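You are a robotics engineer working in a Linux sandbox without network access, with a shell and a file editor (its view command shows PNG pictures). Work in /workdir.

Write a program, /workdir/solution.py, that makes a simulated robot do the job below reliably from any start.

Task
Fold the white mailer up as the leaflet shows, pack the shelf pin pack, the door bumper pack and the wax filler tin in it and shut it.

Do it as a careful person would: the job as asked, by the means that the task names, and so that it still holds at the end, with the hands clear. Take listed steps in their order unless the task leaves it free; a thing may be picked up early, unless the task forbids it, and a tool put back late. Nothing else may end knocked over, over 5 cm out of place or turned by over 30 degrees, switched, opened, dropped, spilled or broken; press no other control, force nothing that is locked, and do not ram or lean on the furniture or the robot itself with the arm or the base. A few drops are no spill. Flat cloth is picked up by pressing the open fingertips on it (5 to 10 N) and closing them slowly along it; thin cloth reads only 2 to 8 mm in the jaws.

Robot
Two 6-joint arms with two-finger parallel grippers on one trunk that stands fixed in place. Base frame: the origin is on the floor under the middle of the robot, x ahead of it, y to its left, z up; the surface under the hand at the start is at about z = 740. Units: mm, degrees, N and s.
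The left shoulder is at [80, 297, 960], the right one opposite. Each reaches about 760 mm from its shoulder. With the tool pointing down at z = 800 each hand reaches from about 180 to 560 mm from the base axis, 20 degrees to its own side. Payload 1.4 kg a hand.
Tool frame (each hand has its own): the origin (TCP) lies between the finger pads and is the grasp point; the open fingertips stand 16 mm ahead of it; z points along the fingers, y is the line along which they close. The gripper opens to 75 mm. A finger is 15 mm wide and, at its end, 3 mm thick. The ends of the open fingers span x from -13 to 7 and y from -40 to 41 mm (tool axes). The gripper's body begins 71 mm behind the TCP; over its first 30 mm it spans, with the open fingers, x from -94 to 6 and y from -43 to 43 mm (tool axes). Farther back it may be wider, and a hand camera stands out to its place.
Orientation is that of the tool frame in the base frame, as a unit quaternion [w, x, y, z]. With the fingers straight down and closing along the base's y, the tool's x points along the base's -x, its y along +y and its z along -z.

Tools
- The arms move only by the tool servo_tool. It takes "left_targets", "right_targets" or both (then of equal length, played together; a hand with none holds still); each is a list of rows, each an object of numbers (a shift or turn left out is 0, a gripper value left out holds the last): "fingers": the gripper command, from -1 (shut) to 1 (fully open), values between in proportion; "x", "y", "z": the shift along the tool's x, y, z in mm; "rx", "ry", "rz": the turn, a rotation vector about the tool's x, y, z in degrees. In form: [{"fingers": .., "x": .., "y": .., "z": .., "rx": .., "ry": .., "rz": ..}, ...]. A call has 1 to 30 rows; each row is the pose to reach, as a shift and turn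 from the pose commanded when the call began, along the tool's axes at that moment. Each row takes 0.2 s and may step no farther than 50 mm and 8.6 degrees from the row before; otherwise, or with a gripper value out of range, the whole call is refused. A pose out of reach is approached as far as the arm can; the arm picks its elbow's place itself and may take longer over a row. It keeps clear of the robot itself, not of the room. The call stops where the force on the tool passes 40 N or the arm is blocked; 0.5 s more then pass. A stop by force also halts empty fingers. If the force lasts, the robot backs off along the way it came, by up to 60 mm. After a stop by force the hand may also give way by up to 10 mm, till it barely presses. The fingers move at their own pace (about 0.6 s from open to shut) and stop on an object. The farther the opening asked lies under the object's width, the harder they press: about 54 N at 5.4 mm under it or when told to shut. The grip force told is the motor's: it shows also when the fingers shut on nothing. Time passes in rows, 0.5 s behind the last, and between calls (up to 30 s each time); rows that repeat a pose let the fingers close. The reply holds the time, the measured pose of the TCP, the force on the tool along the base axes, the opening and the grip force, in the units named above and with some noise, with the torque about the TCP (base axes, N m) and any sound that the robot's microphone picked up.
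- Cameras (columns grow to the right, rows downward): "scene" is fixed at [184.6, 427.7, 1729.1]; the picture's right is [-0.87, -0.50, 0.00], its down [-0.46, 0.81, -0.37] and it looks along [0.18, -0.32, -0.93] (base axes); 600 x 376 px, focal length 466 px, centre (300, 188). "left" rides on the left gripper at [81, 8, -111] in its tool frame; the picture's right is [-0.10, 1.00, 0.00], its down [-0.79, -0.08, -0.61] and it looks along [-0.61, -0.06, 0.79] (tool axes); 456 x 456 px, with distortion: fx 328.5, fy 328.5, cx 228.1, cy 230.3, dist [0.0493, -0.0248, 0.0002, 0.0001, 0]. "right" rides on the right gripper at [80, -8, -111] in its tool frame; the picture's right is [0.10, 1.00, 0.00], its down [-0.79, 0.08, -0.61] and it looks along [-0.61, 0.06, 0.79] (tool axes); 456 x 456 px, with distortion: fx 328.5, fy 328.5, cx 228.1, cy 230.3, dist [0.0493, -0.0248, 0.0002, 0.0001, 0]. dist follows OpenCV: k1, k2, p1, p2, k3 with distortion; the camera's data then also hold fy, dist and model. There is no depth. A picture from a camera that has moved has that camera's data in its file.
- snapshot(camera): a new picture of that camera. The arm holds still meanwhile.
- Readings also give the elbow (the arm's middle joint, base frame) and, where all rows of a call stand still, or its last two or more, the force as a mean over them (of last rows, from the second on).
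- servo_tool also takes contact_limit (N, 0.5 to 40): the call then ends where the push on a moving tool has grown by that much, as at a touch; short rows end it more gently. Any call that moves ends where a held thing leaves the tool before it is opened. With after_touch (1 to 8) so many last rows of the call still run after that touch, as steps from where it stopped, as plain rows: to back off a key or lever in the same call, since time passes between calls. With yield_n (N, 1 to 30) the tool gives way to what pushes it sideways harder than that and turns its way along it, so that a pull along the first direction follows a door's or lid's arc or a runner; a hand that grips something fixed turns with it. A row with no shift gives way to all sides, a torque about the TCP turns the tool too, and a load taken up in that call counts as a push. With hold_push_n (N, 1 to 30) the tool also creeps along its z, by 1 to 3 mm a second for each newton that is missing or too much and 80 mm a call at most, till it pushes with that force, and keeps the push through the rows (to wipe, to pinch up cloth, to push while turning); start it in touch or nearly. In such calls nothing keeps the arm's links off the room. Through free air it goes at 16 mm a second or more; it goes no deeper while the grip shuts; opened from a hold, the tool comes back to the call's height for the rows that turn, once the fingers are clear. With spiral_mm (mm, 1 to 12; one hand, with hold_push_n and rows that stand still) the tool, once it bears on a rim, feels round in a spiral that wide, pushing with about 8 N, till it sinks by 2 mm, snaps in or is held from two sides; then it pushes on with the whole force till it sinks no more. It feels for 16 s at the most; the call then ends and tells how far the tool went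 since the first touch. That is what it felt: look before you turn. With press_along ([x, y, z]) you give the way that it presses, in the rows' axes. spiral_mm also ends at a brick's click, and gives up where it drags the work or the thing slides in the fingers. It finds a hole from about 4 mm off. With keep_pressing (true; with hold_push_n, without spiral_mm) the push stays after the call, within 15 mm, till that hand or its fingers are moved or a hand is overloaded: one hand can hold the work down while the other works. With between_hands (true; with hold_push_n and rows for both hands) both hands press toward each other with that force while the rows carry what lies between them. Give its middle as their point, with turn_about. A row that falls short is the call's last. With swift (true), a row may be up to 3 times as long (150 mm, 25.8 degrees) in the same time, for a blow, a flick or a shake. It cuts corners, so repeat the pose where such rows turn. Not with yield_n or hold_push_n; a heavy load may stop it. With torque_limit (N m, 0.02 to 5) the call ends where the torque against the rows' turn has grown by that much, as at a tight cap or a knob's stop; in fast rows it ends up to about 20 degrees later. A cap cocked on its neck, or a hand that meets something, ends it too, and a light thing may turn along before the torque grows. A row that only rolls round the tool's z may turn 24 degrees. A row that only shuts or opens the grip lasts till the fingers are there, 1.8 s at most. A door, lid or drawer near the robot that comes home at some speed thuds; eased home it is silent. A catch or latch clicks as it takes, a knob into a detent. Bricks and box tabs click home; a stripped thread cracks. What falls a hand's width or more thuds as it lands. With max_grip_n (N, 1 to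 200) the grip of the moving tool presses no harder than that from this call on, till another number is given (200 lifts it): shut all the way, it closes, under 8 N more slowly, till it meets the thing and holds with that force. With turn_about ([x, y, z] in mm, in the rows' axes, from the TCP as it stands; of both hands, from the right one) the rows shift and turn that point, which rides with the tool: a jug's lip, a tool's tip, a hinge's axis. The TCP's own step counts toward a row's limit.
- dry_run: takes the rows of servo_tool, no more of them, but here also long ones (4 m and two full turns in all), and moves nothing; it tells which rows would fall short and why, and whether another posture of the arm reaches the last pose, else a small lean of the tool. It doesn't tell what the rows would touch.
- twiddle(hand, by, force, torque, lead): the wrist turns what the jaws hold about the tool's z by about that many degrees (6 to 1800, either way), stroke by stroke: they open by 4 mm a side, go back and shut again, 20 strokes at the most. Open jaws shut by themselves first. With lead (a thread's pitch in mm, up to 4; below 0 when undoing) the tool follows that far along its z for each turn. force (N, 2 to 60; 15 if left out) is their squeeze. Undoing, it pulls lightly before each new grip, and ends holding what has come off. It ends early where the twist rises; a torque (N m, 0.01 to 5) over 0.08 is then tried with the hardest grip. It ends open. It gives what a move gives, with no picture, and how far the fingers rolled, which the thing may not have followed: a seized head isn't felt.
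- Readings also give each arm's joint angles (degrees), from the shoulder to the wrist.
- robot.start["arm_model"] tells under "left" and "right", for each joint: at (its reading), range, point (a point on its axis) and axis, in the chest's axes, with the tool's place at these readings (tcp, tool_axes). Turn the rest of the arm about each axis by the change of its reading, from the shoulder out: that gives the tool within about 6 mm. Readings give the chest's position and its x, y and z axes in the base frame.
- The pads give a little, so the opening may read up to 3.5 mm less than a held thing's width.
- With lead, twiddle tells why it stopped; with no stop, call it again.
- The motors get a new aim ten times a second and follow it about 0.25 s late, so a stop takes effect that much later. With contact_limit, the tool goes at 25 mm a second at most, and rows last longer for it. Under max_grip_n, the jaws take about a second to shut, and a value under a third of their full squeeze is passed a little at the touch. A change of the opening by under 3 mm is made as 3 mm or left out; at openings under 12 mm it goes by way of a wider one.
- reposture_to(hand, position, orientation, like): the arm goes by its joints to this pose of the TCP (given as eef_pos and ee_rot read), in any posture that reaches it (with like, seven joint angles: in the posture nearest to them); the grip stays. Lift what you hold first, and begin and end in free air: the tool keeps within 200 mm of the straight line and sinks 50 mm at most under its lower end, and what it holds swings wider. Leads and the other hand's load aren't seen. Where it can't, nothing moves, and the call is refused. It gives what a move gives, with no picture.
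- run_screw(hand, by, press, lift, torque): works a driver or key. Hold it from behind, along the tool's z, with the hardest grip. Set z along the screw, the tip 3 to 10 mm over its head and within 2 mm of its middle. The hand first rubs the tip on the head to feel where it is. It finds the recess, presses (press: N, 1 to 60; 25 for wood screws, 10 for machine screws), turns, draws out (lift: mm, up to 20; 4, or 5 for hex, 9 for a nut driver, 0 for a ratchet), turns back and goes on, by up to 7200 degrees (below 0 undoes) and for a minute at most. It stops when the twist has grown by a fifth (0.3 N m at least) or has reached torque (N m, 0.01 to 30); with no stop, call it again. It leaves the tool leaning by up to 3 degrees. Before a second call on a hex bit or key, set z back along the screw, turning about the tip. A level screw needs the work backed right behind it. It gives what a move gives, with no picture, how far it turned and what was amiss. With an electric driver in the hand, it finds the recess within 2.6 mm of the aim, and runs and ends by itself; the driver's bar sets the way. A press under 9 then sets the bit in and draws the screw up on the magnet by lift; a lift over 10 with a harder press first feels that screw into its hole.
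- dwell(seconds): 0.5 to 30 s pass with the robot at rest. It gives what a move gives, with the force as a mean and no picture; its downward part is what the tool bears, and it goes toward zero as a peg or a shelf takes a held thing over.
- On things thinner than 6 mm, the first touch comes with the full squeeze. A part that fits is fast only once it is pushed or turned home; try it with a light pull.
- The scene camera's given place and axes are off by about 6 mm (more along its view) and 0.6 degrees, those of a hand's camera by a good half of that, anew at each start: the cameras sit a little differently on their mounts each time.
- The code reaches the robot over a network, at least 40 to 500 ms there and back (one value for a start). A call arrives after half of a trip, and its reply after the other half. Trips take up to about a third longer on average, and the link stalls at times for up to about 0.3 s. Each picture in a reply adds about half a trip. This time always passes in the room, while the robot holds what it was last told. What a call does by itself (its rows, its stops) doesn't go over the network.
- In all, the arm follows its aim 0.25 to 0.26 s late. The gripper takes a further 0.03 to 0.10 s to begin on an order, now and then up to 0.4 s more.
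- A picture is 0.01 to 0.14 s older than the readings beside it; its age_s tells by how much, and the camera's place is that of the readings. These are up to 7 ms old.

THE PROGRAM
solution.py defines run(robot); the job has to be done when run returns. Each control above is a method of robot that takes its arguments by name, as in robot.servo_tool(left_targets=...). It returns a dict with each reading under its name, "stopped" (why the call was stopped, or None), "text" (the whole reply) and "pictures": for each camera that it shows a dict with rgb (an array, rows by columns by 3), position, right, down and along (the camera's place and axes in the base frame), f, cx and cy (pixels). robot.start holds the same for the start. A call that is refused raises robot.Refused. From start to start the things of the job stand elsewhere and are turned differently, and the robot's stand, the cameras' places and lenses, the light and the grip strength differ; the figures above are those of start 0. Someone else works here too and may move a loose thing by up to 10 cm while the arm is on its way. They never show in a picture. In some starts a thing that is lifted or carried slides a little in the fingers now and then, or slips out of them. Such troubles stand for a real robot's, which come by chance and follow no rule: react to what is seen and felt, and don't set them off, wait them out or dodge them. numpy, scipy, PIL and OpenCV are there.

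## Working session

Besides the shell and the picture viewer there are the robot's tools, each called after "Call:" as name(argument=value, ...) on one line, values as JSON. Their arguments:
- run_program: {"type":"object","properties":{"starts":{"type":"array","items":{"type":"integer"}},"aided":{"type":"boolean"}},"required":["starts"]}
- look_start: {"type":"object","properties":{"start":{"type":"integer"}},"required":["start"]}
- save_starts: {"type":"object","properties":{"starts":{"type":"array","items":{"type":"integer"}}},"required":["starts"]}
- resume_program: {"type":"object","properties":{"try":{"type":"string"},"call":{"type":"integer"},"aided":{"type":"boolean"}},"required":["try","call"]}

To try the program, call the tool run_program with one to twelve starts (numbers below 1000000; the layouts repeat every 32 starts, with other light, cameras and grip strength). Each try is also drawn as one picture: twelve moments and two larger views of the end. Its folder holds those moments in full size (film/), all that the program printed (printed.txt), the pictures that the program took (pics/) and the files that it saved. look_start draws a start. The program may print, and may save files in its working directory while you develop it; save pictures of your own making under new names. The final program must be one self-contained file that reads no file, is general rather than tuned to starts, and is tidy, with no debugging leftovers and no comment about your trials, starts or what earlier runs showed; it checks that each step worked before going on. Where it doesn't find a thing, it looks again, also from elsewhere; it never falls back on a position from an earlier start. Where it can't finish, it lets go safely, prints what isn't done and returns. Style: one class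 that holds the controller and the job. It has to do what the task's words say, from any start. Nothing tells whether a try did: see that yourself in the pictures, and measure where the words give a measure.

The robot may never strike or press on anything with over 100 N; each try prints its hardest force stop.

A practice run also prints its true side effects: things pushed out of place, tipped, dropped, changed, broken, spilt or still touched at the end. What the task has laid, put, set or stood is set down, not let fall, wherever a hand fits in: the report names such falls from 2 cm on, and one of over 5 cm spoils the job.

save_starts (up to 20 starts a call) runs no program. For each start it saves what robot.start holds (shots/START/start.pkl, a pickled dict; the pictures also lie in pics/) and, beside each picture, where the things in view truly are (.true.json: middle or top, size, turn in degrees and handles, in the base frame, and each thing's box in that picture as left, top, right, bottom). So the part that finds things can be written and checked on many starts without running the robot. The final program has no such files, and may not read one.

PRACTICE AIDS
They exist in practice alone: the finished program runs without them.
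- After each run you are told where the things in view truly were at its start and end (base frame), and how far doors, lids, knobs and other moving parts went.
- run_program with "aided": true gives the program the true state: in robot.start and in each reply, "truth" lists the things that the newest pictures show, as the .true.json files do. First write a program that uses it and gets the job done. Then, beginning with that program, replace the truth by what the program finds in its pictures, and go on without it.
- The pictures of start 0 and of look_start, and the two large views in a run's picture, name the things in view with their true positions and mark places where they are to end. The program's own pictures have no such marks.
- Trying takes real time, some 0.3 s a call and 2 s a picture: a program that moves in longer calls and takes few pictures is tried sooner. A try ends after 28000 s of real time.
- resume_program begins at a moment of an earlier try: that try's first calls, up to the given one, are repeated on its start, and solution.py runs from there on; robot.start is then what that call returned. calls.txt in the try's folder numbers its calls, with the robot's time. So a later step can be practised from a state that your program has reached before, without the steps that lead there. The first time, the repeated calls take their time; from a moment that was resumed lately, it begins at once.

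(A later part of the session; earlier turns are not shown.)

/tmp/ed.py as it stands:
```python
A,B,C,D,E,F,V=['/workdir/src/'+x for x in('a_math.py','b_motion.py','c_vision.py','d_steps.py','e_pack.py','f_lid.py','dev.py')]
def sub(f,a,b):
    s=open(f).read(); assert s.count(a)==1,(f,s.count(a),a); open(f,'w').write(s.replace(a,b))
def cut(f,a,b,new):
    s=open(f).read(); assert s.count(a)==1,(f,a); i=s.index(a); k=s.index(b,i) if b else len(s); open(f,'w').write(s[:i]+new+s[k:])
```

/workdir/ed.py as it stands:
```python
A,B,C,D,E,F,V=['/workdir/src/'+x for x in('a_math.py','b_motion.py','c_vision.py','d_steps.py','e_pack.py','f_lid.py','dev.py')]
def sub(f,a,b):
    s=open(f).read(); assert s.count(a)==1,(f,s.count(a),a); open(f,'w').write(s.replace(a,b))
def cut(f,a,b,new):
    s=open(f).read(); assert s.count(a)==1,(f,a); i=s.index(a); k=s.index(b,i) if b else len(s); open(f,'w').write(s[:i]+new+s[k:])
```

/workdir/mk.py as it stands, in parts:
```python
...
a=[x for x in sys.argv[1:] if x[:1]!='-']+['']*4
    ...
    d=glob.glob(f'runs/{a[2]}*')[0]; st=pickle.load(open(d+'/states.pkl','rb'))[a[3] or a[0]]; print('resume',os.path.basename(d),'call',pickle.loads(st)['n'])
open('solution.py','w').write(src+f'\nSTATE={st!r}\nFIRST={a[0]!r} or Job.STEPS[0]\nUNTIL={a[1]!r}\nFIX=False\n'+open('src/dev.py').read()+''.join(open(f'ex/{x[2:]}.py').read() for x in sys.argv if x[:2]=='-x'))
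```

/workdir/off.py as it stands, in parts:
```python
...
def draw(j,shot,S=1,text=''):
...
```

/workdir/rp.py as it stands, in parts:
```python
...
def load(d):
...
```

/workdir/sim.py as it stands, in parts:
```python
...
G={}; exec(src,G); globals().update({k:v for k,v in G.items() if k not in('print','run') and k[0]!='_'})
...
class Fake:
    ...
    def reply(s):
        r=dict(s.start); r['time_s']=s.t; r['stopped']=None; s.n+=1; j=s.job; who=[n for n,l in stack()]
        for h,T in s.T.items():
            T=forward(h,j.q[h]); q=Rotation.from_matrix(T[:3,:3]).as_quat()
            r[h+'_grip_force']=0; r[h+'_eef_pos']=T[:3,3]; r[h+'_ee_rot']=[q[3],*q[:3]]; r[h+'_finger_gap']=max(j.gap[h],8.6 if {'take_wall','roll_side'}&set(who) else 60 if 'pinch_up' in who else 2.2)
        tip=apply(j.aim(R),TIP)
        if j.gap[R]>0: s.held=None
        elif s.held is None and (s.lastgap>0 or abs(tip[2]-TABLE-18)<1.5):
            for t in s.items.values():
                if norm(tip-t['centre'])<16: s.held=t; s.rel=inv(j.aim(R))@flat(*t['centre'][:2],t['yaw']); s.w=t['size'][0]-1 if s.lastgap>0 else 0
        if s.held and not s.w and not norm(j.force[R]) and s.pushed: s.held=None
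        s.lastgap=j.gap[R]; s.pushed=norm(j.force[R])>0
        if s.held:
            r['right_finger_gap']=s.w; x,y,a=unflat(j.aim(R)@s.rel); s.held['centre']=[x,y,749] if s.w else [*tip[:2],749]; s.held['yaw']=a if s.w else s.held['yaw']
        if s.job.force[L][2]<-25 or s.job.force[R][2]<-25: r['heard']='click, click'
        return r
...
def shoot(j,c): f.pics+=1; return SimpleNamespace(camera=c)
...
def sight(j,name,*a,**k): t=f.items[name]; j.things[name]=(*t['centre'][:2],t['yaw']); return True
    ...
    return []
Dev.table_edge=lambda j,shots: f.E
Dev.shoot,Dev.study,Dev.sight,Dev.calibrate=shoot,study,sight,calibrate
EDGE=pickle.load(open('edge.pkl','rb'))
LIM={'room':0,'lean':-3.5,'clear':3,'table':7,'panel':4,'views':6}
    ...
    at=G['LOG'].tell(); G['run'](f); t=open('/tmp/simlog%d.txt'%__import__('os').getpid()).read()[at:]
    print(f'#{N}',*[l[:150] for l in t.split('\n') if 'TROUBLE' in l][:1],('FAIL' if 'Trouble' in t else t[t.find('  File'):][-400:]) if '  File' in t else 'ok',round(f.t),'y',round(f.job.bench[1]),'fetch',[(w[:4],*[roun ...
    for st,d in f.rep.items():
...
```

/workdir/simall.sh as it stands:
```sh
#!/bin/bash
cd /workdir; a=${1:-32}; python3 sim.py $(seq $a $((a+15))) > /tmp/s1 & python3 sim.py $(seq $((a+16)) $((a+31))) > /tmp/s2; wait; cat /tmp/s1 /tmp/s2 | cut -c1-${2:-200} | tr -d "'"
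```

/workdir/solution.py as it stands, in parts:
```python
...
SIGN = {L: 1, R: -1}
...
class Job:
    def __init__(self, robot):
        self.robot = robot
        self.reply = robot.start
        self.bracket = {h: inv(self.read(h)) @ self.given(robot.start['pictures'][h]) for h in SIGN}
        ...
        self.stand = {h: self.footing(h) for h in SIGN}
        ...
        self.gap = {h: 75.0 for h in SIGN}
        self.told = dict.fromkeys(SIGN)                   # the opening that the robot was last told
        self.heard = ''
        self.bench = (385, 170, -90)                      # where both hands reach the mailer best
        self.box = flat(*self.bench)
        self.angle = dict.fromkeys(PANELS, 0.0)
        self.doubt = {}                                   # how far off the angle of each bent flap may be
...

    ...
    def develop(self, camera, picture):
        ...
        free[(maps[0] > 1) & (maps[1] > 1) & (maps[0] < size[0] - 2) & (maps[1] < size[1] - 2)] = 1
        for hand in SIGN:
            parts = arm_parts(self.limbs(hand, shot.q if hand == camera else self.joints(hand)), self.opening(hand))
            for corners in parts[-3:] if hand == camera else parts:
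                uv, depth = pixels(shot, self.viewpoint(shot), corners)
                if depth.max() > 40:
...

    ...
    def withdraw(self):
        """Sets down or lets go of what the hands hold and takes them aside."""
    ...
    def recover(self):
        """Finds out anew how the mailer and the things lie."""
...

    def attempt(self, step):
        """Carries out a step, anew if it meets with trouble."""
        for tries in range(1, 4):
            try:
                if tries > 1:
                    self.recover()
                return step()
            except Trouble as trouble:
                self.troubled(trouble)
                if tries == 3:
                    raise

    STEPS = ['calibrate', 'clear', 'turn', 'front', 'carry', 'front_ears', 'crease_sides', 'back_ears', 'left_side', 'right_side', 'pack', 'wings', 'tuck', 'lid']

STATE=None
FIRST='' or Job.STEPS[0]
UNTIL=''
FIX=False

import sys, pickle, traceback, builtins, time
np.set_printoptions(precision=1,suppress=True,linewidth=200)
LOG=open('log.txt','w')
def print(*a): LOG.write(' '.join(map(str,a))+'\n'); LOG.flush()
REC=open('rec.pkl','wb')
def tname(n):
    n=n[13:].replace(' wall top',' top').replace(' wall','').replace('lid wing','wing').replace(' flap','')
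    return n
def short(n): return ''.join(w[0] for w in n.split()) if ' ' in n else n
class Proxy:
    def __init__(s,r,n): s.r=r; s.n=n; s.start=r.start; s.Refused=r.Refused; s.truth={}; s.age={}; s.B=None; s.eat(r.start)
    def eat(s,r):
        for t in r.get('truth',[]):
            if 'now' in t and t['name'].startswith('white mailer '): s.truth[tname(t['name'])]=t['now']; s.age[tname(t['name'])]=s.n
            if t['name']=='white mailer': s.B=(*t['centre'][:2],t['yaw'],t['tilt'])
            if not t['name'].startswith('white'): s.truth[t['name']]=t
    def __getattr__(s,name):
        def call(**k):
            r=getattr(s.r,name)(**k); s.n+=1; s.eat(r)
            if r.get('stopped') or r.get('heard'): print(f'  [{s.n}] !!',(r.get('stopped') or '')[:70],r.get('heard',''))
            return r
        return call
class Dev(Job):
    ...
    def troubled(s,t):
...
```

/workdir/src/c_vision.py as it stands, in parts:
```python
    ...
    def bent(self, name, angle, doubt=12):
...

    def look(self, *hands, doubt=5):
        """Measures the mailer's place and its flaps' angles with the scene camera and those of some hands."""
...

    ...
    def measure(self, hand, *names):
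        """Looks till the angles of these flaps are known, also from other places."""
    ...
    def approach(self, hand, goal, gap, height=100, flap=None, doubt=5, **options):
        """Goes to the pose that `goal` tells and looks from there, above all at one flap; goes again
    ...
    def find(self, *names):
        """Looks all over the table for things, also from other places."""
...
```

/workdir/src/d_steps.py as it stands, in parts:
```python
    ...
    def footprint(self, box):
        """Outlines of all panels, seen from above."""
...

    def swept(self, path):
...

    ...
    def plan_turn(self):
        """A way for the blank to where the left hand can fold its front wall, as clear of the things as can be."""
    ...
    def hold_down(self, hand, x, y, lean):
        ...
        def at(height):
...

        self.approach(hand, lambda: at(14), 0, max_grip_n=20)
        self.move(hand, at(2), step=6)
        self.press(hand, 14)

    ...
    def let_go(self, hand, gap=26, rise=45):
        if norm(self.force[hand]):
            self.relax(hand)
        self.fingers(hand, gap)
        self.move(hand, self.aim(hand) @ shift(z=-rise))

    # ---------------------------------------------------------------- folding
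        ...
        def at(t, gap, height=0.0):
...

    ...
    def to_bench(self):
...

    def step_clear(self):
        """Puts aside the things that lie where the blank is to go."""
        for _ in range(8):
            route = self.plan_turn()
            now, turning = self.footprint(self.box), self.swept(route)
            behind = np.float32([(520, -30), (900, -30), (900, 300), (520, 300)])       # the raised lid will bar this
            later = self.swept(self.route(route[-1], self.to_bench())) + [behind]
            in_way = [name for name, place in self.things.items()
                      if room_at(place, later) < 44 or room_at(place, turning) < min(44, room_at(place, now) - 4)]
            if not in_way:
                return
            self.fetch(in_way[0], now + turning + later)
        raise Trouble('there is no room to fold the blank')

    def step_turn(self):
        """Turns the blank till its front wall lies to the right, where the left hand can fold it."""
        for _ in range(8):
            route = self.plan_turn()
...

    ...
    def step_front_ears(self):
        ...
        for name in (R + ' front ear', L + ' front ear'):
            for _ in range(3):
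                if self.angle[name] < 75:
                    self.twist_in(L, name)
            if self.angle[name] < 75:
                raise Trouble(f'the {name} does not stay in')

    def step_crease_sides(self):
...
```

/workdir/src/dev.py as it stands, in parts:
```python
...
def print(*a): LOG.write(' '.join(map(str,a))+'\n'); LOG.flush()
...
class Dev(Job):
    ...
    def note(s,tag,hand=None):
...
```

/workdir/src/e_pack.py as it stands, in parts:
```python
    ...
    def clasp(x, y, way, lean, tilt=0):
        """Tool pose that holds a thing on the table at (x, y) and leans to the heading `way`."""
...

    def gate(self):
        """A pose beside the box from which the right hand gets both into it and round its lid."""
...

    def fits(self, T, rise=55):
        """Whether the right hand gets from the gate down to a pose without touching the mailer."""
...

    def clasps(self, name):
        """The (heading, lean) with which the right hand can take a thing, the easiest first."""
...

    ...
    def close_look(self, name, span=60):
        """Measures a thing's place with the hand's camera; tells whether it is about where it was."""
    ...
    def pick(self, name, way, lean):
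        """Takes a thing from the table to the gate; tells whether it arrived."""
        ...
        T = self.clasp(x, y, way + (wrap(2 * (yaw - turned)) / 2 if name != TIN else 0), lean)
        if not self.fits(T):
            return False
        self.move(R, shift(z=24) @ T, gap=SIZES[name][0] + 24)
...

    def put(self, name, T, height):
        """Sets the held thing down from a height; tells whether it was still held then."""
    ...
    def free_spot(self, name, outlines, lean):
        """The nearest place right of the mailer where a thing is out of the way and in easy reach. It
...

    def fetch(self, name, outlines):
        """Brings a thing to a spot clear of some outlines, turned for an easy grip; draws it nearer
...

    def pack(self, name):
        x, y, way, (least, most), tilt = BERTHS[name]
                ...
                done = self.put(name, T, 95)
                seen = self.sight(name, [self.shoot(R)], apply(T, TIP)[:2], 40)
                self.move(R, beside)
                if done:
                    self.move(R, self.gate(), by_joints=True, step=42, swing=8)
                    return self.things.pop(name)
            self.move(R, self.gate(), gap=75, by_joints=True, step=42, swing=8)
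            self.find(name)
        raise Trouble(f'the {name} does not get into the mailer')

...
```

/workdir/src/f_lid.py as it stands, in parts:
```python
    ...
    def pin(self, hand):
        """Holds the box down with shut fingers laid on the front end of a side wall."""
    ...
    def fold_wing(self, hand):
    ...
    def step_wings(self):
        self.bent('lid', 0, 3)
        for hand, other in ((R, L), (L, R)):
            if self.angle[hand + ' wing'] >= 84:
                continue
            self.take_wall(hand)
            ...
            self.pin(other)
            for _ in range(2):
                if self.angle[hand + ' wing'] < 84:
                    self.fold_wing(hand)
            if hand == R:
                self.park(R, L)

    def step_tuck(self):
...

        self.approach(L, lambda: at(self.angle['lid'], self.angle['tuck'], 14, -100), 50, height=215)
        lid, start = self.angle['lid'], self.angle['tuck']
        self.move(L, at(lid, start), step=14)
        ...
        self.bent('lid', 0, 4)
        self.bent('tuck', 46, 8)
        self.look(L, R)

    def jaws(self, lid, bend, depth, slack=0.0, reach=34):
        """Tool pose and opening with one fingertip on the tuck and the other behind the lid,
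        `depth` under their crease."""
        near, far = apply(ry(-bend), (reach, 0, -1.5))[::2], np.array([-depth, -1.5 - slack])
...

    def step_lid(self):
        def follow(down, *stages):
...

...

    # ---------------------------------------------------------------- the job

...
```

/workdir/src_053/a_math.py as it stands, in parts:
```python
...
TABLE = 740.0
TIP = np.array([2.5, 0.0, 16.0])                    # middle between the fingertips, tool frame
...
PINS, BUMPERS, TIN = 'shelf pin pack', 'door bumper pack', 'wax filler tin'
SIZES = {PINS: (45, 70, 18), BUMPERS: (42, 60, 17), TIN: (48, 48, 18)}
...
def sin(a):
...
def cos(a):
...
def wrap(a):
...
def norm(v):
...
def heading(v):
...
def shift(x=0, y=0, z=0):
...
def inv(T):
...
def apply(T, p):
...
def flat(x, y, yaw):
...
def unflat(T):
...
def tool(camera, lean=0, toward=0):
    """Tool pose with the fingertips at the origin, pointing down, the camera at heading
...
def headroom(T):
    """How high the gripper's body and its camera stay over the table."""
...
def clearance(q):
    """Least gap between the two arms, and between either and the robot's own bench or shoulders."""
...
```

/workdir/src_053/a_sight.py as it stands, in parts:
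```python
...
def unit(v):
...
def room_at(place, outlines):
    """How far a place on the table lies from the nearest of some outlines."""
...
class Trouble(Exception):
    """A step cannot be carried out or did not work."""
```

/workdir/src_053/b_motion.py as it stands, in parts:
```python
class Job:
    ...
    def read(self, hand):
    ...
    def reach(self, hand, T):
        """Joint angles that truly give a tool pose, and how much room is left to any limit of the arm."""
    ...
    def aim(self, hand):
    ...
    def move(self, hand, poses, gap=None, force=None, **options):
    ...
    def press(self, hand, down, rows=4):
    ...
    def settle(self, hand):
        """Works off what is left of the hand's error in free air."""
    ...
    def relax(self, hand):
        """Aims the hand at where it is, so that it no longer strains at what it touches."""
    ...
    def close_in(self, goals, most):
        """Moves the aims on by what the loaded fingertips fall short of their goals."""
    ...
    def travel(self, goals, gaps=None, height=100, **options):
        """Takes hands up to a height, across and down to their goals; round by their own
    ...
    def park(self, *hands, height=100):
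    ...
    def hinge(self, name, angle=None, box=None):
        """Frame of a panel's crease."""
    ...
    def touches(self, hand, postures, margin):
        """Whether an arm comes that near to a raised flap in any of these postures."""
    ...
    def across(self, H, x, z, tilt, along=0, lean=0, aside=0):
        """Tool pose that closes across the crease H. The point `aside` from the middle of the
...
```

```bash
cd /workdir && python3 - <<'E'
from ed import *
cut(E,"    def fits(self, T, rise=55):","    def clasps(self",'''    def fits(self, T, rise=55, margin=8):
        """Whether the right hand gets from the gate down to a pose without touching the mailer."""
        (low, room), (high, more) = self.reach(R, T), self.reach(R, shift(z=rise) @ T)
        return (min(room, more) > margin - 5 and headroom(T) > 18 and clearance({**self.q, R: low}) > margin
                and not self.touches(R, [low, *np.linspace(high, self.reach(R, self.gate())[0], 8)], margin))

''')
sub(E,"        if not self.fits(T):\n","        if not self.fits(T, margin=0):\n")
cut(E,"    def fetch(self, name, outlines):","    def pack(self",'''    def draw(self, name, spot):
        """Pulls a thing toward a spot with the shut fingers, hooked over its far edge if they reach it."""
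        start, (width, length, height) = np.array(self.things[name][:2]), SIZES[name]
        way, home = spot - start, heading((60, -300) - start)
        slant = 0 if name == TIN else heading(way) - self.things[name][2]
        edge = 0.5 / max(abs(cos(slant)) / width, abs(sin(slant)) / length)
        poses = (shift(*start - beyond * unit(way), TABLE + height - under) @ tool(home + aside + roll, lean, home + aside)
                 for beyond, under in ((edge + 7, 4), (edge - 8, 0), (0, 0))
                 for lean in (20, 32, 44, 52, 58, 63) for aside in (0, 20, 40) for roll in (0, 85, -85))
        T = next((T for T in poses if all(self.fits(shift(*way * k / 5) @ T, 18) for k in range(6))), None)
        if T is None:
            raise Trouble(f'the {name} lies out of reach')
        self.travel({R: shift(z=18) @ T}, {R: 0}, height=height + 14, max_grip_n=20)
        if self.close_look(name) and norm(self.things[name][:2] - start) < 10:
            self.move(R, T, step=5)
            self.press(R, 4)
            self.note('hooked', R)
            self.move(R, shift(*way) @ T, force=(*2.6 * unit(way), -4), step=12, wait=1)
            self.note('drawn', R)
            self.relax(R)
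            self.move(R, shift(*-6 * unit(way), 45) @ self.aim(R))

    def fetch(self, name, outlines):
        """Brings a thing to a spot clear of some outlines, turned for an easy grip; tells the spot."""
        options = self.clasps(name)
        spot = self.free_spot(name, outlines, max(options[0][1], 12) if options else None)
        self.note(f'fetch {name} to {spot} by {options[:1]}')
        if not options:
            self.draw(name, spot)
        elif self.pick(name, *options[0]):
            self.put(name, self.clasp(*spot, heading([60 - spot[0], -300 - spot[1]]), max(options[0][1], 12)), 55)
        self.move(R, self.gate(), gap=75, by_joints=True, step=42, swing=8)
        self.find(name)
        return spot

''')
sub(E,"                seen = self.sight(name, [self.shoot(R)], apply(T, TIP)[:2], 40)\n","                seen = self.sight(name, [self.shoot(R)], apply(T, TIP)[:2], 40)\n")
sub(E,"""                if done:
                    self.move(R, self.gate(), by_joints=True, step=42, swing=8)
                    return self.things.pop(name)
            self.move(R, self.gate(), gap=75, by_joints=True, step=42, swing=8)
            self.find(name)
""","""                if done or (seen and self.inside(name)):
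                    self.move(R, self.gate(), by_joints=True, step=42, swing=8)
                    return self.things.pop(name)
            self.move(R, self.gate(), gap=75, by_joints=True, step=42, swing=8)
            self.find(name)
            if self.inside(name):
                return self.things.pop(name)
""")
sub(E,"    def pack(self, name):",'''    def inside(self, name):
        return (abs(apply(inv(self.box), (*self.things[name][:2], 0))[:2]) < (85, 60)).all()

    def pack(self, name):''')
cut(D,"    def step_clear(self):","    def step_turn(",'''    def step_clear(self):
        """Puts aside the things that lie where the blank is to go."""
        enough = dict.fromkeys(self.things, 44)
        for _ in range(10):
            route = self.plan_turn()
            now, turning = self.footprint(self.box), self.swept(route)
            behind = np.float32([(520, -30), (900, -30), (900, 300), (520, 300)])       # the raised lid will bar this
            later = self.swept(self.route(route[-1], self.to_bench())) + [behind]
            name = next((name for name, place in self.things.items() if room_at(place, later) < enough[name]
                         or room_at(place, turning) < min(enough[name], room_at(place, now) - 4)), None)
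            if name is None:
                return
            outlines = now + turning + later
            enough[name] = min(44, room_at(self.fetch(name, outlines), outlines) - 10)
        raise Trouble('there is no room to fold the blank')

''')
sub(F,"""            for _ in range(2):
                if self.angle[hand + ' wing'] < 84:
                    self.fold_wing(hand)
""","""            for _ in range(3):
                if self.angle[hand + ' wing'] < 82:
                    self.fold_wing(hand)
            if self.angle[hand + ' wing'] < 82:
                raise Trouble(f'the {hand} wing does not stay in')
""")
sub(F,"""            if self.angle[hand + ' wing'] >= 84:
""","""            if self.angle[hand + ' wing'] >= 82:
""")
sub(F,"""        self.bent('lid', 0, 3)
        for hand, other""","""        self.doubt.setdefault('lid', 3)
        for hand, other""")
sub(F,"""        self.approach(L, lambda: at(self.angle['lid'], self.angle['tuck'], 14, -100), 50, height=215)
""","""        if self.angle['tuck'] > 35:
            return
        self.pin(R)
        self.approach(L, lambda: at(self.angle['lid'], self.angle['tuck'], 14, -100), 50, height=215)
""")
sub(F,"""        self.bent('tuck', 46, 8)
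        self.look(L, R)
""","""        self.bent('tuck', 46, 8)
        self.look(L, R)
        self.move(L, shift(-20, 0, 25) @ self.aim(L))
        if self.angle['tuck'] <= 35:
            raise Trouble('the tuck takes no crease')
""")
sub(F,"""        self.approach(hand, lambda: at(14), 0, max_grip_n=20)
        self.move(hand, at(10))
""","""        if norm(self.force[hand]):
            return
        self.approach(hand, lambda: at(14), 0, max_grip_n=20)
        self.move(hand, at(10))
""")
cut(F,"    def step_lid(self):","    # ---------------------------------------------------------------- the job",'''    def thumb(self, lid, tilt=0, gap=58):
        """Tool pose with one fingertip on the lid and the other free before it."""
        H = self.hinge('tuck', {**self.angle, 'lid': lid})
        return self.across(H, -36, -1.5, tilt - lid - 90, 0, 32, -gap / 2)

    def lower_lid(self):
        """Clamps the tuck under the lid between the fingers and leads it down behind the front wall."""
        def follow(down, *stages):
            poses, gaps = zip(*(self.jaws(max(angle, lid), *rest) for angle, *rest in stages))
            self.move(L, list(poses), gap=list(gaps), force=(0, 0, -down), step=5, swing=3, wait=1)
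            self.note(f'{stages[-1]}', L)

        self.pin(R)
        lid, bend = self.angle['lid'], self.angle['tuck']
        first = (lid, bend, -34 * cos(bend), 12)
        T, gap = self.jaws(*first)
        self.travel({L: shift(-50, 0, 40) @ T}, {L: gap}, 215, max_grip_n=40)
        self.move(L, [shift(-20, 0, 32) @ T, shift(z=14) @ T])
        self.settle(L)
        follow(0, first, (14, bend + 8, -34 * cos(bend + 8), 11))
        closing = [(18, 72, -10, 10), (18, 90, 0, 8), (18, 105, 11, 5), (18, 120, 23, 2), (18, 135, 35), (18, 140, 36)]
        follow(2, *(stage for stage in closing if stage[1] > min(bend + 8, 130)))
        follow(2, (26, 132, 36), (36, 124, 36))
        self.travel({R: shift(0, -60, 30) @ self.aim(R)}, height=85)
        follow(3, (50, 118, 36), (62, 115, 36))
        follow(3, (74, 112, 36))
        T = self.aim(L)
        self.close_in({L: T}, (6, 6, 12))
        self.note('closed in', L)
        lead = self.aim(L) @ inv(T)
        self.bent('lid', 50)
        self.bent('tuck', 76)
        self.move(L, [lead @ self.thumb(75, 25, 48), lead @ self.thumb(76, 10)], gap=[48, 58], step=4, swing=3, wait=1)
        self.note('released', L)
        self.move(L, [lead @ self.thumb(82), lead @ self.thumb(90)], step=4, swing=3, wait=1)

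    def step_lid(self):
        """Shuts the lid and presses it home."""
        if self.angle['lid'] < 62:
            self.lower_lid()
        else:
            self.approach(L, lambda: shift(z=25) @ self.thumb(self.angle['lid']), 58, 150)
            self.move(L, [self.thumb(self.angle['lid']), self.thumb(90)], step=4, swing=3, wait=1)
        self.note('down', L)
        self.press(L, 7, 5)
        self.press(L, 15, 6)
        self.note('pressed', L)
        self.move(L, shift(z=70) @ self.aim(L), force=(0, 0, 0), step=8)
        self.park(R)
        self.bent('lid', 90, 6)
        self.bent('tuck', 88, 2)
        self.measure(L, 'lid')
        self.park(L)
        if self.angle['lid'] < 85:
            raise Trouble('the lid does not stay shut')

''')
E
python3 mk.py && python3 sim.py 49 41 58 68 85 93 61 | cut -c1-220
```

```text
#49   [89] TROUBLE there is no room to fold the blank @ step_clear:1342 FAIL 681 y 171 fetch [('door', 345, -94), ('door', 345, -94), ('door', 345, -94), ('door', 345, -94), ('door', 345, -94), ('door', 345, -94), ('door
#41   [89] TROUBLE there is no room to fold the blank @ step_clear:1342 FAIL 617 y 170 fetch [('door', 455, -160), ('door', 455, -160), ('door', 455, -160), ('door', 455, -160), ('door', 455, -160), ('door', 455, -160), 
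#58   [88] TROUBLE there is no room to fold the blank @ step_clear:1342 FAIL 562 y 205 fetch [('shel', 495, -82), ('shel', 495, -82), ('shel', 495, -82), ('shel', 495, -82), ('shel', 495, -82), ('shel', 495, -82), ('shel
#68   [98] TROUBLE there is no room to fold the blank @ step_clear:1342 FAIL 505 y 205 fetch [('shel', 475, -80), ('door', 565, -80), ('door', 565, -80), ('door', 565, -80), ('door', 565, -80), ('door', 565, -80), ('door
#85   [95] TROUBLE there is no room to fold the blank @ step_clear:1342 FAIL 595 y 205 fetch [('shel', 375, -80), ('door', 465, -70), ('door', 465, -70), ('door', 465, -70), ('door', 465, -70), ('door', 465, -70), ('door
#93   [88] TROUBLE there is no room to fold the blank @ step_clear:1342 FAIL 599 y 205 fetch [('shel', 475, -80), ('shel', 475, -80), ('shel', 475, -80), ('shel', 475, -80), ('shel', 475, -80), ('shel', 475, -80), ('shel
#61   [88] TROUBLE there is no room to fold the blank @ step_clear:1342 FAIL 594 y 205 fetch [('shel', 475, -80), ('shel', 475, -80), ('shel', 475, -80), ('shel', 475, -80), ('shel', 475, -80), ('shel', 475, -80), ('shel
```

```bash
cd /workdir && python3 - <<'E'
s=open('/workdir/sim.py').read()
s=s.replace("elif s.held is None and (s.lastgap>0 or abs(tip[2]-TABLE-18)<1.5):","elif s.held is None and s.lastgap>0 and 'pick' in who:")
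s=s.replace("Dev.table_edge=","def draw(j,name,spot): Job.draw(j,name,spot); f.items[name]['centre']=[*spot,749]; G['print']('DRAW')\nDev.draw=draw\nDev.table_edge=")
s=s.replace("'y',round(f.job.bench[1]),","'y',round(f.job.bench[1]),'draws',t.count('DRAW'),")
open('/workdir/sim.py','w').write(s)
E
./simall.sh 64 170
```

```text
#64 ok 911 y 205 draws 0 fetch [(door, 290, -60), (wax, 430, -80), (wax, 360, -80)]
#65 ok 896 y 170 draws 2 fetch [(shel, 295, -83), (door, 495, -133)]
#66 ok 879 y 170 draws 2 fetch [(shel, 535, -38), (shel, 385, -78)]
   wings        panel -1 (fold_wing:1615 l tuck body);
#67   [281] TROUBLE the door bumper pack lies out of reach @ draw:1522 draw:81 fetch:1539 pack:1554 step_pack:1581 FAIL 647 y 205 draws 0 fetch [(door, 335, -50), (doo
   calibrate    views 5 (calibrate:79 );
#68 ok 921 y 205 draws 1 fetch [(shel, 475, -80), (door, 565, -80), (shel, 485, -80)]
#69 ok 897 y 205 draws 1 fetch [(shel, 380, -78), (door, 480, -108)]
#70 ok 900 y 205 draws 1 fetch [(shel, 400, -80), (door, 490, -80), (wax, 270, -40)]
   calibrate    views 5 (calibrate:79 );
#71 ok 855 y 205 draws 1 fetch [(door, 475, -86)]
#72 ok 865 y 196 draws 0 fetch []
#73 ok 874 y 170 draws 1 fetch [(door, 455, -160)]
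   wings        panel 1 (fold_wing:1612 l tuck body);
#74 ok 854 y 170 draws 0 fetch []
#75 ok 847 y 171 draws 0 fetch []
#76 ok 863 y 204 draws 1 fetch [(door, 295, -54)]
   wings        panel -1 (fold_wing:1615 r tuck body);
#77 ok 902 y 170 draws 2 fetch [(door, 495, -137), (wax, 495, -127)]
   wings        panel -1 (fold_wing:1615 l tuck body);
#78 ok 947 y 205 draws 1 fetch [(door, 545, -80), (wax, 455, -80), (wax, 365, -80)]
#79 ok 872 y 205 draws 1 fetch [(door, 475, -91)]
#80 ok 844 y 203 draws 0 fetch []
   wings        lean -4 (fold_wing:1612 ); panel -1 (fold_wing:1612 l tuck body);
#81 ok 862 y 171 draws 1 fetch [(door, 345, -94)]
#82 ok 846 y 170 draws 0 fetch []
#83 ok 881 y 170 draws 1 fetch [(shel, 535, -50)]
#84 ok 847 y 170 draws 0 fetch []
#85 ok 902 y 205 draws 2 fetch [(shel, 375, -80), (door, 465, -70), (door, 385, -80)]
   wings        panel -1 (fold_wing:1615 l tuck body);
#86 ok 903 y 205 draws 1 fetch [(wax, 525, -80), (shel, 295, -60)]
   wings        panel -1 (fold_wing:1615 r tuck body);
#87 ok 846 y 170 draws 0 fetch []
   calibrate    views 4 (calibrate:79 );
#88 ok 864 y 170 draws 0 fetch []
   wings        panel -1 (fold_wing:1615 r tuck body);
#89 ok 868 y 170 draws 1 fetch [(door, 515, -149)]
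   wings        panel 1 (fold_wing:1612 r tuck body);
#90 ok 897 y 205 draws 1 fetch [(shel, 495, -82), (shel, 495, -82)]
   wings        panel 1 (fold_wing:1612 l tuck body);
#91 ok 888 y 205 draws 2 fetch [(door, 545, -80), (shel, 485, -80), (door, 485, -80)]
#92 ok 880 y 170 draws 1 fetch [(door, 505, -150)]
#93 ok 930 y 205 draws 2 fetch [(shel, 475, -80), (door, 565, -80), (wax, 355, -80), (shel, 485, -80)]
#94 ok 851 y 170 draws 0 fetch []
#95 ok 872 y 205 draws 0 fetch [(door, 515, -88)]
   calibrate    views 5 (calibrate:79 );
```

```bash
cd /workdir && python3 sim.py 67 | cut -c1-400; f=$(ls -t /tmp/simlog*.txt | head -1); grep -E "fetch|==|TROUBLE|pack \(" $f | head -30 | cut -c1-160
```

```text
#67   [281] TROUBLE the door bumper pack lies out of reach @ draw:1522 draw:81 fetch:1539 pack:1554 step_pack:1581 FAIL 647 y 205 draws 0 fetch [('door', 335, -50), ('door', 335, -50), ('door', 335, -50)]
   calibrate    views 5 (calibrate:79 );
== calibrate [0] t=0
== clear [17] t=46
== turn [17] t=46
== front [27] t=71
== carry [58] t=140
== front_ears [64] t=154
== crease_sides [85] t=213
== back_ears [111] t=268
== left_side [175] t=410
== right_side [228] t=521
== pack [263] t=590
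[265] shelf pin pack (-165.0, 30) 
[281] fetch door bumper pack to (np.float64(335.0), np.float64(-50.0)) by [] 
  [281] TROUBLE the door bumper pack lies out of reach @ draw:1522 draw:81 fetch:1539 pack:1554 step_pack:1581
[290] fetch door bumper pack to (np.float64(335.0), np.float64(-50.0)) by [] 
  [290] TROUBLE the door bumper pack lies out of reach @ draw:1522 draw:81 fetch:1539 pack:1554 step_pack:1581
[299] fetch door bumper pack to (np.float64(335.0), np.float64(-50.0)) by [] 
  [299] TROUBLE the door bumper pack lies out of reach @ draw:1522 draw:81 fetch:1539 pack:1554 step_pack:1581
  File draw:1522 < draw:81 < fetch:1539 < pack:1554 < step_pack:1581 < attempt:1764 < run:1859
```

```bash
cd /workdir && cat > /tmp/dbg.py <<'E'
import sys; sys.argv=['sim.py','67']
exec(open('/workdir/sim.py').read())
j=f.job; print(j.things, j.near,j.right, unflat(j.box))
name=BUMPERS; x,y,yaw=j.things[name]
j.q[R]=j.reach(R,j.gate())[0]
for way in (yaw+90,yaw-90):
    for lean in range(0,37,6):
        T=j.clasp(x,y,way,lean); (low,room),(high,more)=j.reach(R,T),j.reach(R,shift(z=55)@T)
        print(round(wrap(way)),lean,round(room),round(more),round(headroom(T)),round(clearance({**j.q,R:low})),j.touches(R,[low],8),j.touches(R,np.linspace(high,j.q[R],8),8))
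E
python3 /tmp/dbg.py | cut -c1-200
```

```text
#67   [281] TROUBLE the door bumper pack lies out of reach @ draw:1522 draw:81 fetch:1539 pack:1554 step_pack:1581 FAIL 647 y 205 draws 0 fetch [('door', 335, -50), ('door', 335, -50), ('door', 335, -
   calibrate    views 5 (calibrate:79 );
{'door bumper pack': (235.0, -15.0, 176.0), 'wax filler tin': (268.0, -110.0, -49.0)} 250 -110.0 [385. 120. -90.]
-94 0 55 44 92 5 False False
-94 6 61 52 91 4 False False
-94 12 54 58 89 3 False False
-94 18 48 52 84 3 False False
-94 24 42 45 70 2 False False
-94 30 36 39 55 1 False False
-94 36 30 34 40 1 False False
86 0 -33 -33 92 -2 False False
86 6 -35 -34 91 -1 False False
86 12 -36 -36 89 -1 False False
86 18 -38 -38 84 0 False False
86 24 -40 -40 70 0 False False
86 30 -42 -42 55 1 False False
86 36 -44 -44 40 1 False False
```

```bash
cd /workdir && python3 - <<'E'
from ed import *
sub(E,"for lean in (20, 32, 44, 52, 58, 63) for aside in (0, 20, 40) for roll in (0, 85, -85))","for lean in (20, 32, 44, 52, 58, 63, 5, -15) for aside in (0, 20, 40) for roll in (0, 85, -85))")
sub(E,"((edge + 7, 4), (edge - 8, 0), (0, 0))","((edge + 7, 4), (edge - 8, 0), (0, 0), (-10, 0))")
import pickle; e=pickle.load(open('edge.pkl','rb')); e[3]=200; pickle.dump(e,open('edge.pkl','wb'))
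E
python3 mk.py; python3 sim.py 67 35 99| cut -c1-300
cat > /tmp/reachmap.py <<'E'
# where can an item be handled (at clear time / at pack time)?
import sys; sys.argv=['sim.py','50']
exec(open('/workdir/sim.py').read())
j=f.job; j.near=200; j.right=-115
class Stop(Exception): pass
def tr(*a,**k): raise Stop
j.travel=tr; j.q[L]=j.reach(L,j.aside(L))[0]
j.box=flat(385,120,-90); j.angle.update({'lid':0,'tuck':0,'left wing':0,'right wing':0})
j.q[R]=j.reach(R,j.gate())[0]
print('      ',*[f'{y:4}' for y in range(0,-400,-40)])
for x in range(220,760,40):
    row=[]
    for y in range(0,-400,-40):
        o=''
        for yaw in (0,60,120):
            j.things={PINS:(x,y,yaw)}
            if j.clasps(PINS): o+='g'; continue
            try: Job.draw(j,PINS,j.free_spot(PINS,j.footprint(j.box),None))
            except Stop: o+='d'
            except Trouble: o+='-'
        row.append(o)
    print(x,'   ',*[f'{o:4}' for o in row])
E
time python3 /tmp/reachmap.py
```

```text
#67 ok 857 y 205 draws 1 fetch [('door', 340, -50)]
   calibrate    views 5 (calibrate:79 );
#35 ok 860 y 205 draws 1 fetch [('door', 340, -50)]
   calibrate    views 5 (calibrate:79 );
#99 ok 858 y 205 draws 1 fetch [('door', 340, -50)]
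   calibrate    views 5 (calibrate:79 );
#50 ok 865 y 170 draws 0 fetch []
          0  -40  -80 -120 -160 -200 -240 -280 -320 -360
220     ---  ---  ---  ddd  ddd  ddd  ddd  ddd  ddd  ddd 
260     ggd  ggd  ggd  ggd  gdd  gdd  gdd  gdd  gdd  gdg 
300     ddd  ggd  ggg  ggg  ggg  ggg  ggg  ggg  ggg  ggg 
340     ddd  ggg  ggg  ggg  ggg  ggg  ggg  ggg  ggg  ggg 
380     ddd  ggg  ggg  ggg  ggg  ggg  ggg  ggg  ggg  ggg 
420     ddd  ddd  ggg  ggg  ggg  ggg  ggg  ggg  ggg  ggg 
460     ---  ddd  dgd  ggg  ggg  ggg  ggg  ggg  ggg  ggg 
500     ddd  dgd  ggg  ggg  ggg  ggg  ggg  ggg  ggg  ggg 
540     ddd  ddg  gdg  ggg  ggg  ggg  ggg  ggg  ggg  ggg 
580     ddg  ddg  ddg  ggg  ggg  ggg  ggg  ggg  ggg  ggg 
620     ddd  ddg  ddg  dgg  dgg  dgg  dgg  dgg  dgg  dgg 
660     ddd  ddd  ddd  ddg  ddg  dgg  dgg  dgg  dgg  dgg 
700     ddd  ddd  ddd  ddd  ddd  ddd  ddd  ddd  ddd  ddd 
740     ddd  ddd  ddd  ddd  ddd  ddd  ddd  ddd  ddd  ddd 
real	0m24.427s
user	0m24.552s
sys	0m0.044s
```

```bash
cd /workdir && python3 - <<'E'
from ed import *
cut(F,"    def attempt(self, step):",None,'''    def attempt(self, step):
        """Carries out a step, anew if it meets with trouble."""
        for tries in range(1, 4):
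            try:
                if tries > 1:
                    self.recover()
                return step()
            except (Trouble, self.robot.Refused) as trouble:
                self.troubled(trouble)
                if tries == 3:
                    raise

    def run(self):
        """Takes the steps in their order. If one fails for good, lets go and tells what is not done."""
        steps = [(self.step_calibrate, 'find the blank and the things'),
                 (self.step_clear, 'make room'),
                 (self.step_turn, 'turn the blank'),
                 (self.step_front, 'raise the front wall'),
                 (self.step_carry, 'bring the blank before both hands'),
                 (self.step_front_ears, 'fold the front ears in'),
                 (self.step_crease_sides, 'crease the sides'),
                 (self.step_back_ears, 'fold the back ears in'),
                 (self.step_left_side, 'raise the back wall and lock the left side'),
                 (self.step_right_side, 'lock the right side'),
                 (self.step_pack, 'pack the things'),
                 (self.step_wings, "fold the lid's wings in"),
                 (self.step_tuck, 'crease the tuck'),
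                 (self.step_lid, 'shut the lid')]
        for k, (step, _) in enumerate(steps):
            try:
                self.attempt(step)
            except (Trouble, self.robot.Refused) as trouble:
                with suppress(Trouble, self.robot.Refused):
                    self.withdraw()
                print(f'Gave up: {trouble}. Not done: {", ".join(words for _, words in steps[k:])}.')
                return
        print('The mailer is folded, packed and shut.')


def run(robot):
    Job(robot).run()
''')
sub(F,'''        for hand in SIGN:
            with suppress(Trouble):
                self.relax(hand)
''','''        self.told = dict.fromkeys(SIGN)
        for hand in SIGN:
            with suppress(Trouble):
                self.relax(hand)
''')
sub(V,"import sys, pickle,","Job.STEPS=['calibrate','clear','turn','front','carry','front_ears','crease_sides','back_ears','left_side','right_side','pack','wings','tuck','lid']\nFIRST=FIRST or 'calibrate'\nimport sys, pickle,")
s=open('mk.py').read()
s=s.replace("FIRST={a[0]!r} or Job.STEPS[0]","FIRST={a[0]!r}")
s=s.replace("st=None\n","""if '-f' in sys.argv:
    import re
    src=re.sub(r'^ *self\\.(note\\(|report\\(|troubled\\(|found = ).*\\n','',src,flags=re.M).replace('''Refused) as trouble:
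                if tries''','''Refused):
                if tries''')
    open('solution.py','w').write(src); sys.exit()
st=None
""",1)
open('mk.py','w').write(s)
E
python3 mk.py -f && python3 -m pyflakes solution.py; python3 -c "import ast;ast.parse(open('solution.py').read())"; wc solution.py; python3 mk.py; python3 sim.py 50
```

```text
 1768 11551 92091 solution.py
#50 ok 865 y 170 draws 0 fetch []
python3.13: No module named pyflakes
```

Call:
run_program(starts=[99,101,102,105,107,110,113,117,118,122,123,125], aided=true)

```text
start 99: the program ran to its end; ended at 1099 s after 616 calls; force stops 0; side effects: none; picture: runs/054_start99/film.png
truly, at the start (base frame, mm): white mailer middle [333.0, 212.0, 741.0], turned -89.0 degrees; shelf pin pack middle [434.0, -118.0, 749.0], turned -75.0 degrees; white mailer inside top [337.0, 212.0, 743.0], turned -89.0 degrees; door bumper pack middle [235.0, -15.0, 748.0], turned 176.0 degrees; wax filler tin middle [268.0, -110.0, 749.0], turned -49.0 degrees; white mailer back wall middle [427.0, 213.0, 741.0], turned to -0.0 degrees (shut 90.0, open 0.0); white mailer right inner wall middle [335.0, 15.0, 741.0], turned to 0.0 degrees (shut 90.0, open 0.0); white mailer front wall middle [239.0, 211.0, 741.0], turned to 0.0 degrees (shut 90.0, open 0.0); white mailer right outer wall middle [334.0, 86.0, 741.0], turned to 0.0 degrees (shut 90.0, open 0.0); black liner middle [400.0, -185.0, 747.0], turned 0.0 degrees; white mailer right wall top middle [335.0, 50.0, 741.0], turned to 0.0 degrees (shut 90.0, open 0.0); white mailer left outer wall middle [332.0, 338.0, 741.0], turned to 0.0 degrees (shut 90.0, open 0.0); white mailer right back ear middle [427.0, 96.0, 741.0], turned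 to 0.0 degrees (shut 90.0, open 0.0); white mailer left back ear middle [425.0, 330.0, 741.0], turned to 0.0 degrees (shut 90.0, open 0.0); white mailer right front ear middle [242.0, 94.0, 741.0], turned to -0.0 degrees (shut 90.0, open 0.0); black liner middle [400.0, -230.0, 747.0], turned 0.0 degrees
truly, at the end (base frame, mm): spin cap middle [270.0, -395.0, 755.0], turned 0.0 degrees; spin cap middle [270.0, -461.0, 755.0], turned 0.0 degrees; blue square tile middle [285.0, -300.0, 745.0], turned -90.0 degrees; yellow square tile middle [363.0, -300.0, 745.0], turned -90.0 degrees; yellow square tile middle [441.0, -300.0, 745.0], turned -90.0 degrees; setting board middle [455.0, -495.0, 766.0], turned -90.0 degrees; black liner middle [400.0, -230.0, 747.0], turned 0.0 degrees; black liner middle [400.0, -185.0, 747.0], turned 0.0 degrees; blue square tile middle [519.0, -300.0, 745.0], turned -90.0 degrees; white mailer left wall top middle [403.0, 123.0, 807.0], turned to 83.1 degrees (shut 90.0, open 0.0); teal oblong tile middle [295.0, -685.0, 745.0], turned 0.0 degrees; white mailer left outer wall middle [403.0, 126.0, 774.0], turned to 89.6 degrees (shut 90.0, open 0.0); white mailer left inner wall middle [403.0, 119.0, 775.0], turned to 96.3 degrees (shut 90.0, open 0.0); white mailer left lid wing middle [403.0, 114.0, 780.0], turned to 89.7 degrees (shut 90.0, open 0.0); white mailer right wall top middle [385.0, -57.0, 807.0], turned to 77.9 degrees (shut 90.0, open 0.0); white oblong tile middle [423.0, -685.0, 745.0], turned 0.0 degrees
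truly, parts that move: white mailer back wall turns from 90 (shut) to 0 (open) degrees: -0 at the start, -0.4 to 91.2 on the way, 91 at the end; white mailer right inner wall turns from 90 (shut) to 0 (open) degrees: 0 at the start, 0 to 140.3 on the way, 101.4 at the end; white mailer front wall turns from 90 (shut) to 0 (open) degrees: 0 at the start, 0 to 151.6 on the way, 89.4 at the end; white mailer right outer wall turns from 90 (shut) to 0 (open) degrees: 0 at the start, -1.3 to 90.4 on the way, 89.7 at the end; white mailer right wall top turns from 90 (shut) to 0 (open) degrees: 0 at the start, -0.3 to 80.6 on the way, 77.9 at the end; white mailer left outer wall turns from 90 (shut) to 0 (open) degrees: 0 at the start, -0.1 to 90.4 on the way, 89.6 at the end; white mailer right back ear turns from 90 (shut) to 0 (open) degrees: 0 at the start, 0 to 155.3 on the way, 89.6 at the end; white mailer left back ear turns from 90 (shut) to 0 (open) degrees: 0 at the start, 0 to 153.5 on the way, 89.5 at the end

start 101: the program ran to its end; ended at 1163 s after 648 calls; force stops 0; side effects: none; picture: runs/054_start101/film.png
truly, at the start (base frame, mm): white mailer middle [416.0, 228.0, 741.0], turned -142.0 degrees; shelf pin pack middle [336.0, -6.0, 749.0], turned -27.0 degrees; white mailer inside top [419.0, 225.0, 743.0], turned -142.0 degrees; door bumper pack middle [561.0, -108.0, 748.0], turned -174.0 degrees; wax filler tin middle [290.0, -115.0, 749.0], turned 19.0 degrees; white mailer right outer wall middle [316.0, 151.0, 741.0], turned to 0.0 degrees (shut 90.0, open 0.0); white mailer right wall top middle [288.0, 129.0, 741.0], turned to 0.0 degrees (shut 90.0, open 0.0); white mailer right front ear middle [267.0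, 230.0, 741.0], turned to -0.0 degrees (shut 90.0, open 0.0); white mailer right back ear middle [380.0, 83.0, 741.0], turned to 0.0 degrees (shut 90.0, open 0.0); white mailer front wall middle [359.0, 302.0, 741.0], turned to 0.0 degrees (shut 90.0, open 0.0); white mailer right inner wall middle [260.0, 108.0, 741.0], turned to 0.0 degrees (shut 90.0, open 0.0); white mailer back wall middle [474.0, 153.0, 741.0], turned to -0.0 degrees (shut 90.0, open 0.0); black liner middle [400.0, -185.0, 747.0], turned 0.0 degrees; white mailer right lid wing middle [446.0, 15.0, 741.0], turned to 0.0 degrees (shut 90.0, open 0.0); black liner middle [400.0, -230.0, 747.0], turned 0.0 degrees; white mailer left outer wall middle [516.0, 305.0, 741.0], turned to 0.0 degrees (shut 90.0, open 0.0)
truly, at the end (base frame, mm): spin cap middle [270.0, -395.0, 755.0], turned 0.0 degrees; spin cap middle [270.0, -461.0, 755.0], turned 0.0 degrees; blue square tile middle [285.0, -300.0, 745.0], turned -90.0 degrees; yellow square tile middle [363.0, -300.0, 745.0], turned -90.0 degrees; setting board middle [455.0, -495.0, 766.0], turned -90.0 degrees; yellow square tile middle [441.0, -300.0, 745.0], turned -90.0 degrees; black liner middle [400.0, -230.0, 747.0], turned 0.0 degrees; black liner middle [400.0, -185.0, 747.0], turned 0.0 degrees; blue square tile middle [519.0, -300.0, 745.0], turned -90.0 degrees; white mailer left wall top middle [402.0, 117.0, 807.0], turned to 79.1 degrees (shut 90.0, open 0.0); teal oblong tile middle [295.0, -685.0, 745.0], turned 0.0 degrees; white mailer left outer wall middle [402.0, 120.0, 774.0], turned to 89.7 degrees (shut 90.0, open 0.0); white mailer left inner wall middle [401.0, 113.0, 776.0], turned to 100.2 degrees (shut 90.0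, open 0.0); white mailer left lid wing middle [402.0, 109.0, 780.0], turned to 89.5 degrees (shut 90.0, open 0.0); white oblong tile middle [423.0, -685.0, 745.0], turned 0.0 degrees; white mailer right wall top middle [383.0, -63.0, 807.0], turned to 82.5 degrees (shut 90.0, open 0.0)
truly, parts that move: white mailer right outer wall turns from 90 (shut) to 0 (open) degrees: 0 at the start, -3.8 to 90.5 on the way, 89.6 at the end; white mailer right wall top turns from 90 (shut) to 0 (open) degrees: 0 at the start, -0.4 to 85.2 on the way, 82.5 at the end; white mailer right front ear turns from 90 (shut) to 0 (open) degrees: -0 at the start, -35.8 to 153.8 on the way, 89.5 at the end; white mailer right back ear turns from 90 (shut) to 0 (open) degrees: 0 at the start, 0 to 154.3 on the way, 89.6 at the end; white mailer front wall turns from 90 (shut) to 0 (open) degrees: 0 at the start, 0 to 150.3 on the way, 89.4 at the end; white mailer right inner wall turns from 90 (shut) to 0 (open) degrees: 0 at the start, 0 to 136 on the way, 96.8 at the end; white mailer back wall turns from 90 (shut) to 0 (open) degrees: -0 at the start, -0.4 to 91.5 on the way, 90.8 at the end; white mailer right lid wing turns from 90 (shut) to 0 (open) degrees: 0 at the start, 0 to 150.7 on the way, 89.4 at the end

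start 102: the program ran to its end; ended at 1047 s after 670 calls; force stops 1, the hardest at 40 N; side effects: none; picture: runs/054_start102/film.png
truly, at the start (base frame, mm): white mailer middle [397.0, 219.0, 741.0], turned -47.0 degrees; shelf pin pack middle [405.0, -57.0, 749.0], turned -119.0 degrees; white mailer inside top [400.0, 222.0, 743.0], turned -47.0 degrees; door bumper pack middle [619.0, -42.0, 748.0], turned 63.0 degrees; wax filler tin middle [307.0, -12.0, 749.0], turned -162.0 degrees; black liner middle [400.0, -185.0, 747.0], turned 0.0 degrees; black liner middle [400.0, -230.0, 747.0], turned 0.0 degrees; white mailer front wall middle [329.0, 155.0, 741.0], turned to 0.0 degrees (shut 90.0, open 0.0); white mailer left front ear middle [249.0, 242.0, 741.0], turned to -0.0 degrees (shut 90.0, open 0.0); white mailer right front ear middle [410.0, 70.0, 741.0], turned to -0.0 degrees (shut 90.0, open 0.0); blue square tile middle [285.0, -300.0, 745.0], turned -90.0 degrees; white mailer left outer wall middle [311.0, 311.0, 741.0], turned to 0.0 degrees (shut 90.0, open 0.0); yellow square tile middle [363.0, -300.0, 745.0], turned -90.0 degrees; white mailer left wall top middle [287.0, 337.0, 741.0], turned to 0.0 degrees (shut 90.0, open 0.0); yellow square tile middle [441.0, -300.0, 745.0], turned -90.0 degrees; white mailer left inner wall middle [263.0, 363.0, 741.0], turned to 0.0 degrees (shut 90.0, open 0.0)
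truly, at the end (base frame, mm): spin cap middle [270.0, -395.0, 755.0], turned 0.0 degrees; spin cap middle [270.0, -461.0, 755.0], turned 0.0 degrees; blue square tile middle [285.0, -300.0, 745.0], turned -90.0 degrees; yellow square tile middle [363.0, -300.0, 745.0], turned -90.0 degrees; yellow square tile middle [441.0, -300.0, 745.0], turned -90.0 degrees; setting board middle [455.0, -495.0, 766.0], turned -90.0 degrees; black liner middle [400.0, -230.0, 747.0], turned 0.0 degrees; black liner middle [400.0, -185.0, 747.0], turned 0.0 degrees; blue square tile middle [519.0, -300.0, 745.0], turned -90.0 degrees; white mailer left wall top middle [398.0, 113.0, 807.0], turned to 76.9 degrees (shut 90.0, open 0.0); white mailer left outer wall middle [399.0, 117.0, 774.0], turned to 89.7 degrees (shut 90.0, open 0.0); white mailer left lid wing middle [398.0, 106.0, 780.0], turned to 89.1 degrees (shut 90.0, open 0.0); white mailer right wall top middle [382.0, -66.0, 807.0], turned to 77.4 degrees (shut 90.0, open 0.0); white oblong tile middle [423.0, -685.0, 745.0], turned 0.0 degrees; white mailer right inner wall middle [382.0, -62.0, 776.0], turned to 101.8 degrees (shut 90.0, open 0.0); white mailer front wall middle [329.0, 29.0, 774.0], turned to 89.4 degrees (shut 90.0, open 0.0)
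truly, parts that move: white mailer front wall turns from 90 (shut) to 0 (open) degrees: 0 at the start, 0 to 150.9 on the way, 89.4 at the end; white mailer left front ear turns from 90 (shut) to 0 (open) degrees: -0 at the start, -38.2 to 154.1 on the way, 89.6 at the end; white mailer right front ear turns from 90 (shut) to 0 (open) degrees: -0 at the start, -38.2 to 153.6 on the way, 89.6 at the end; white mailer left outer wall turns from 90 (shut) to 0 (open) degrees: 0 at the start, -0.2 to 90.4 on the way, 89.7 at the end; white mailer left wall top turns from 90 (shut) to 0 (open) degrees: 0 at the start, -0.4 to 80.8 on the way, 76.9 at the end; white mailer left inner wall turns from 90 (shut) to 0 (open) degrees: 0 at the start, 0 to 139.1 on the way, 102.3 at the end; white mailer left back ear turns from 90 (shut) to 0 (open) degrees: 0 at the start, 0 to 153.4 on the way, 89.6 at the end; white mailer left lid wing turns from 90 (shut) to 0 (open) degrees: 0 at the start, -1.7 to 149.3 on the way, 89.1 at the end

start 105: the program ran to its end; ended at 1101 s after 636 calls; force stops 0; side effects: none; picture: runs/054_start105/film.png
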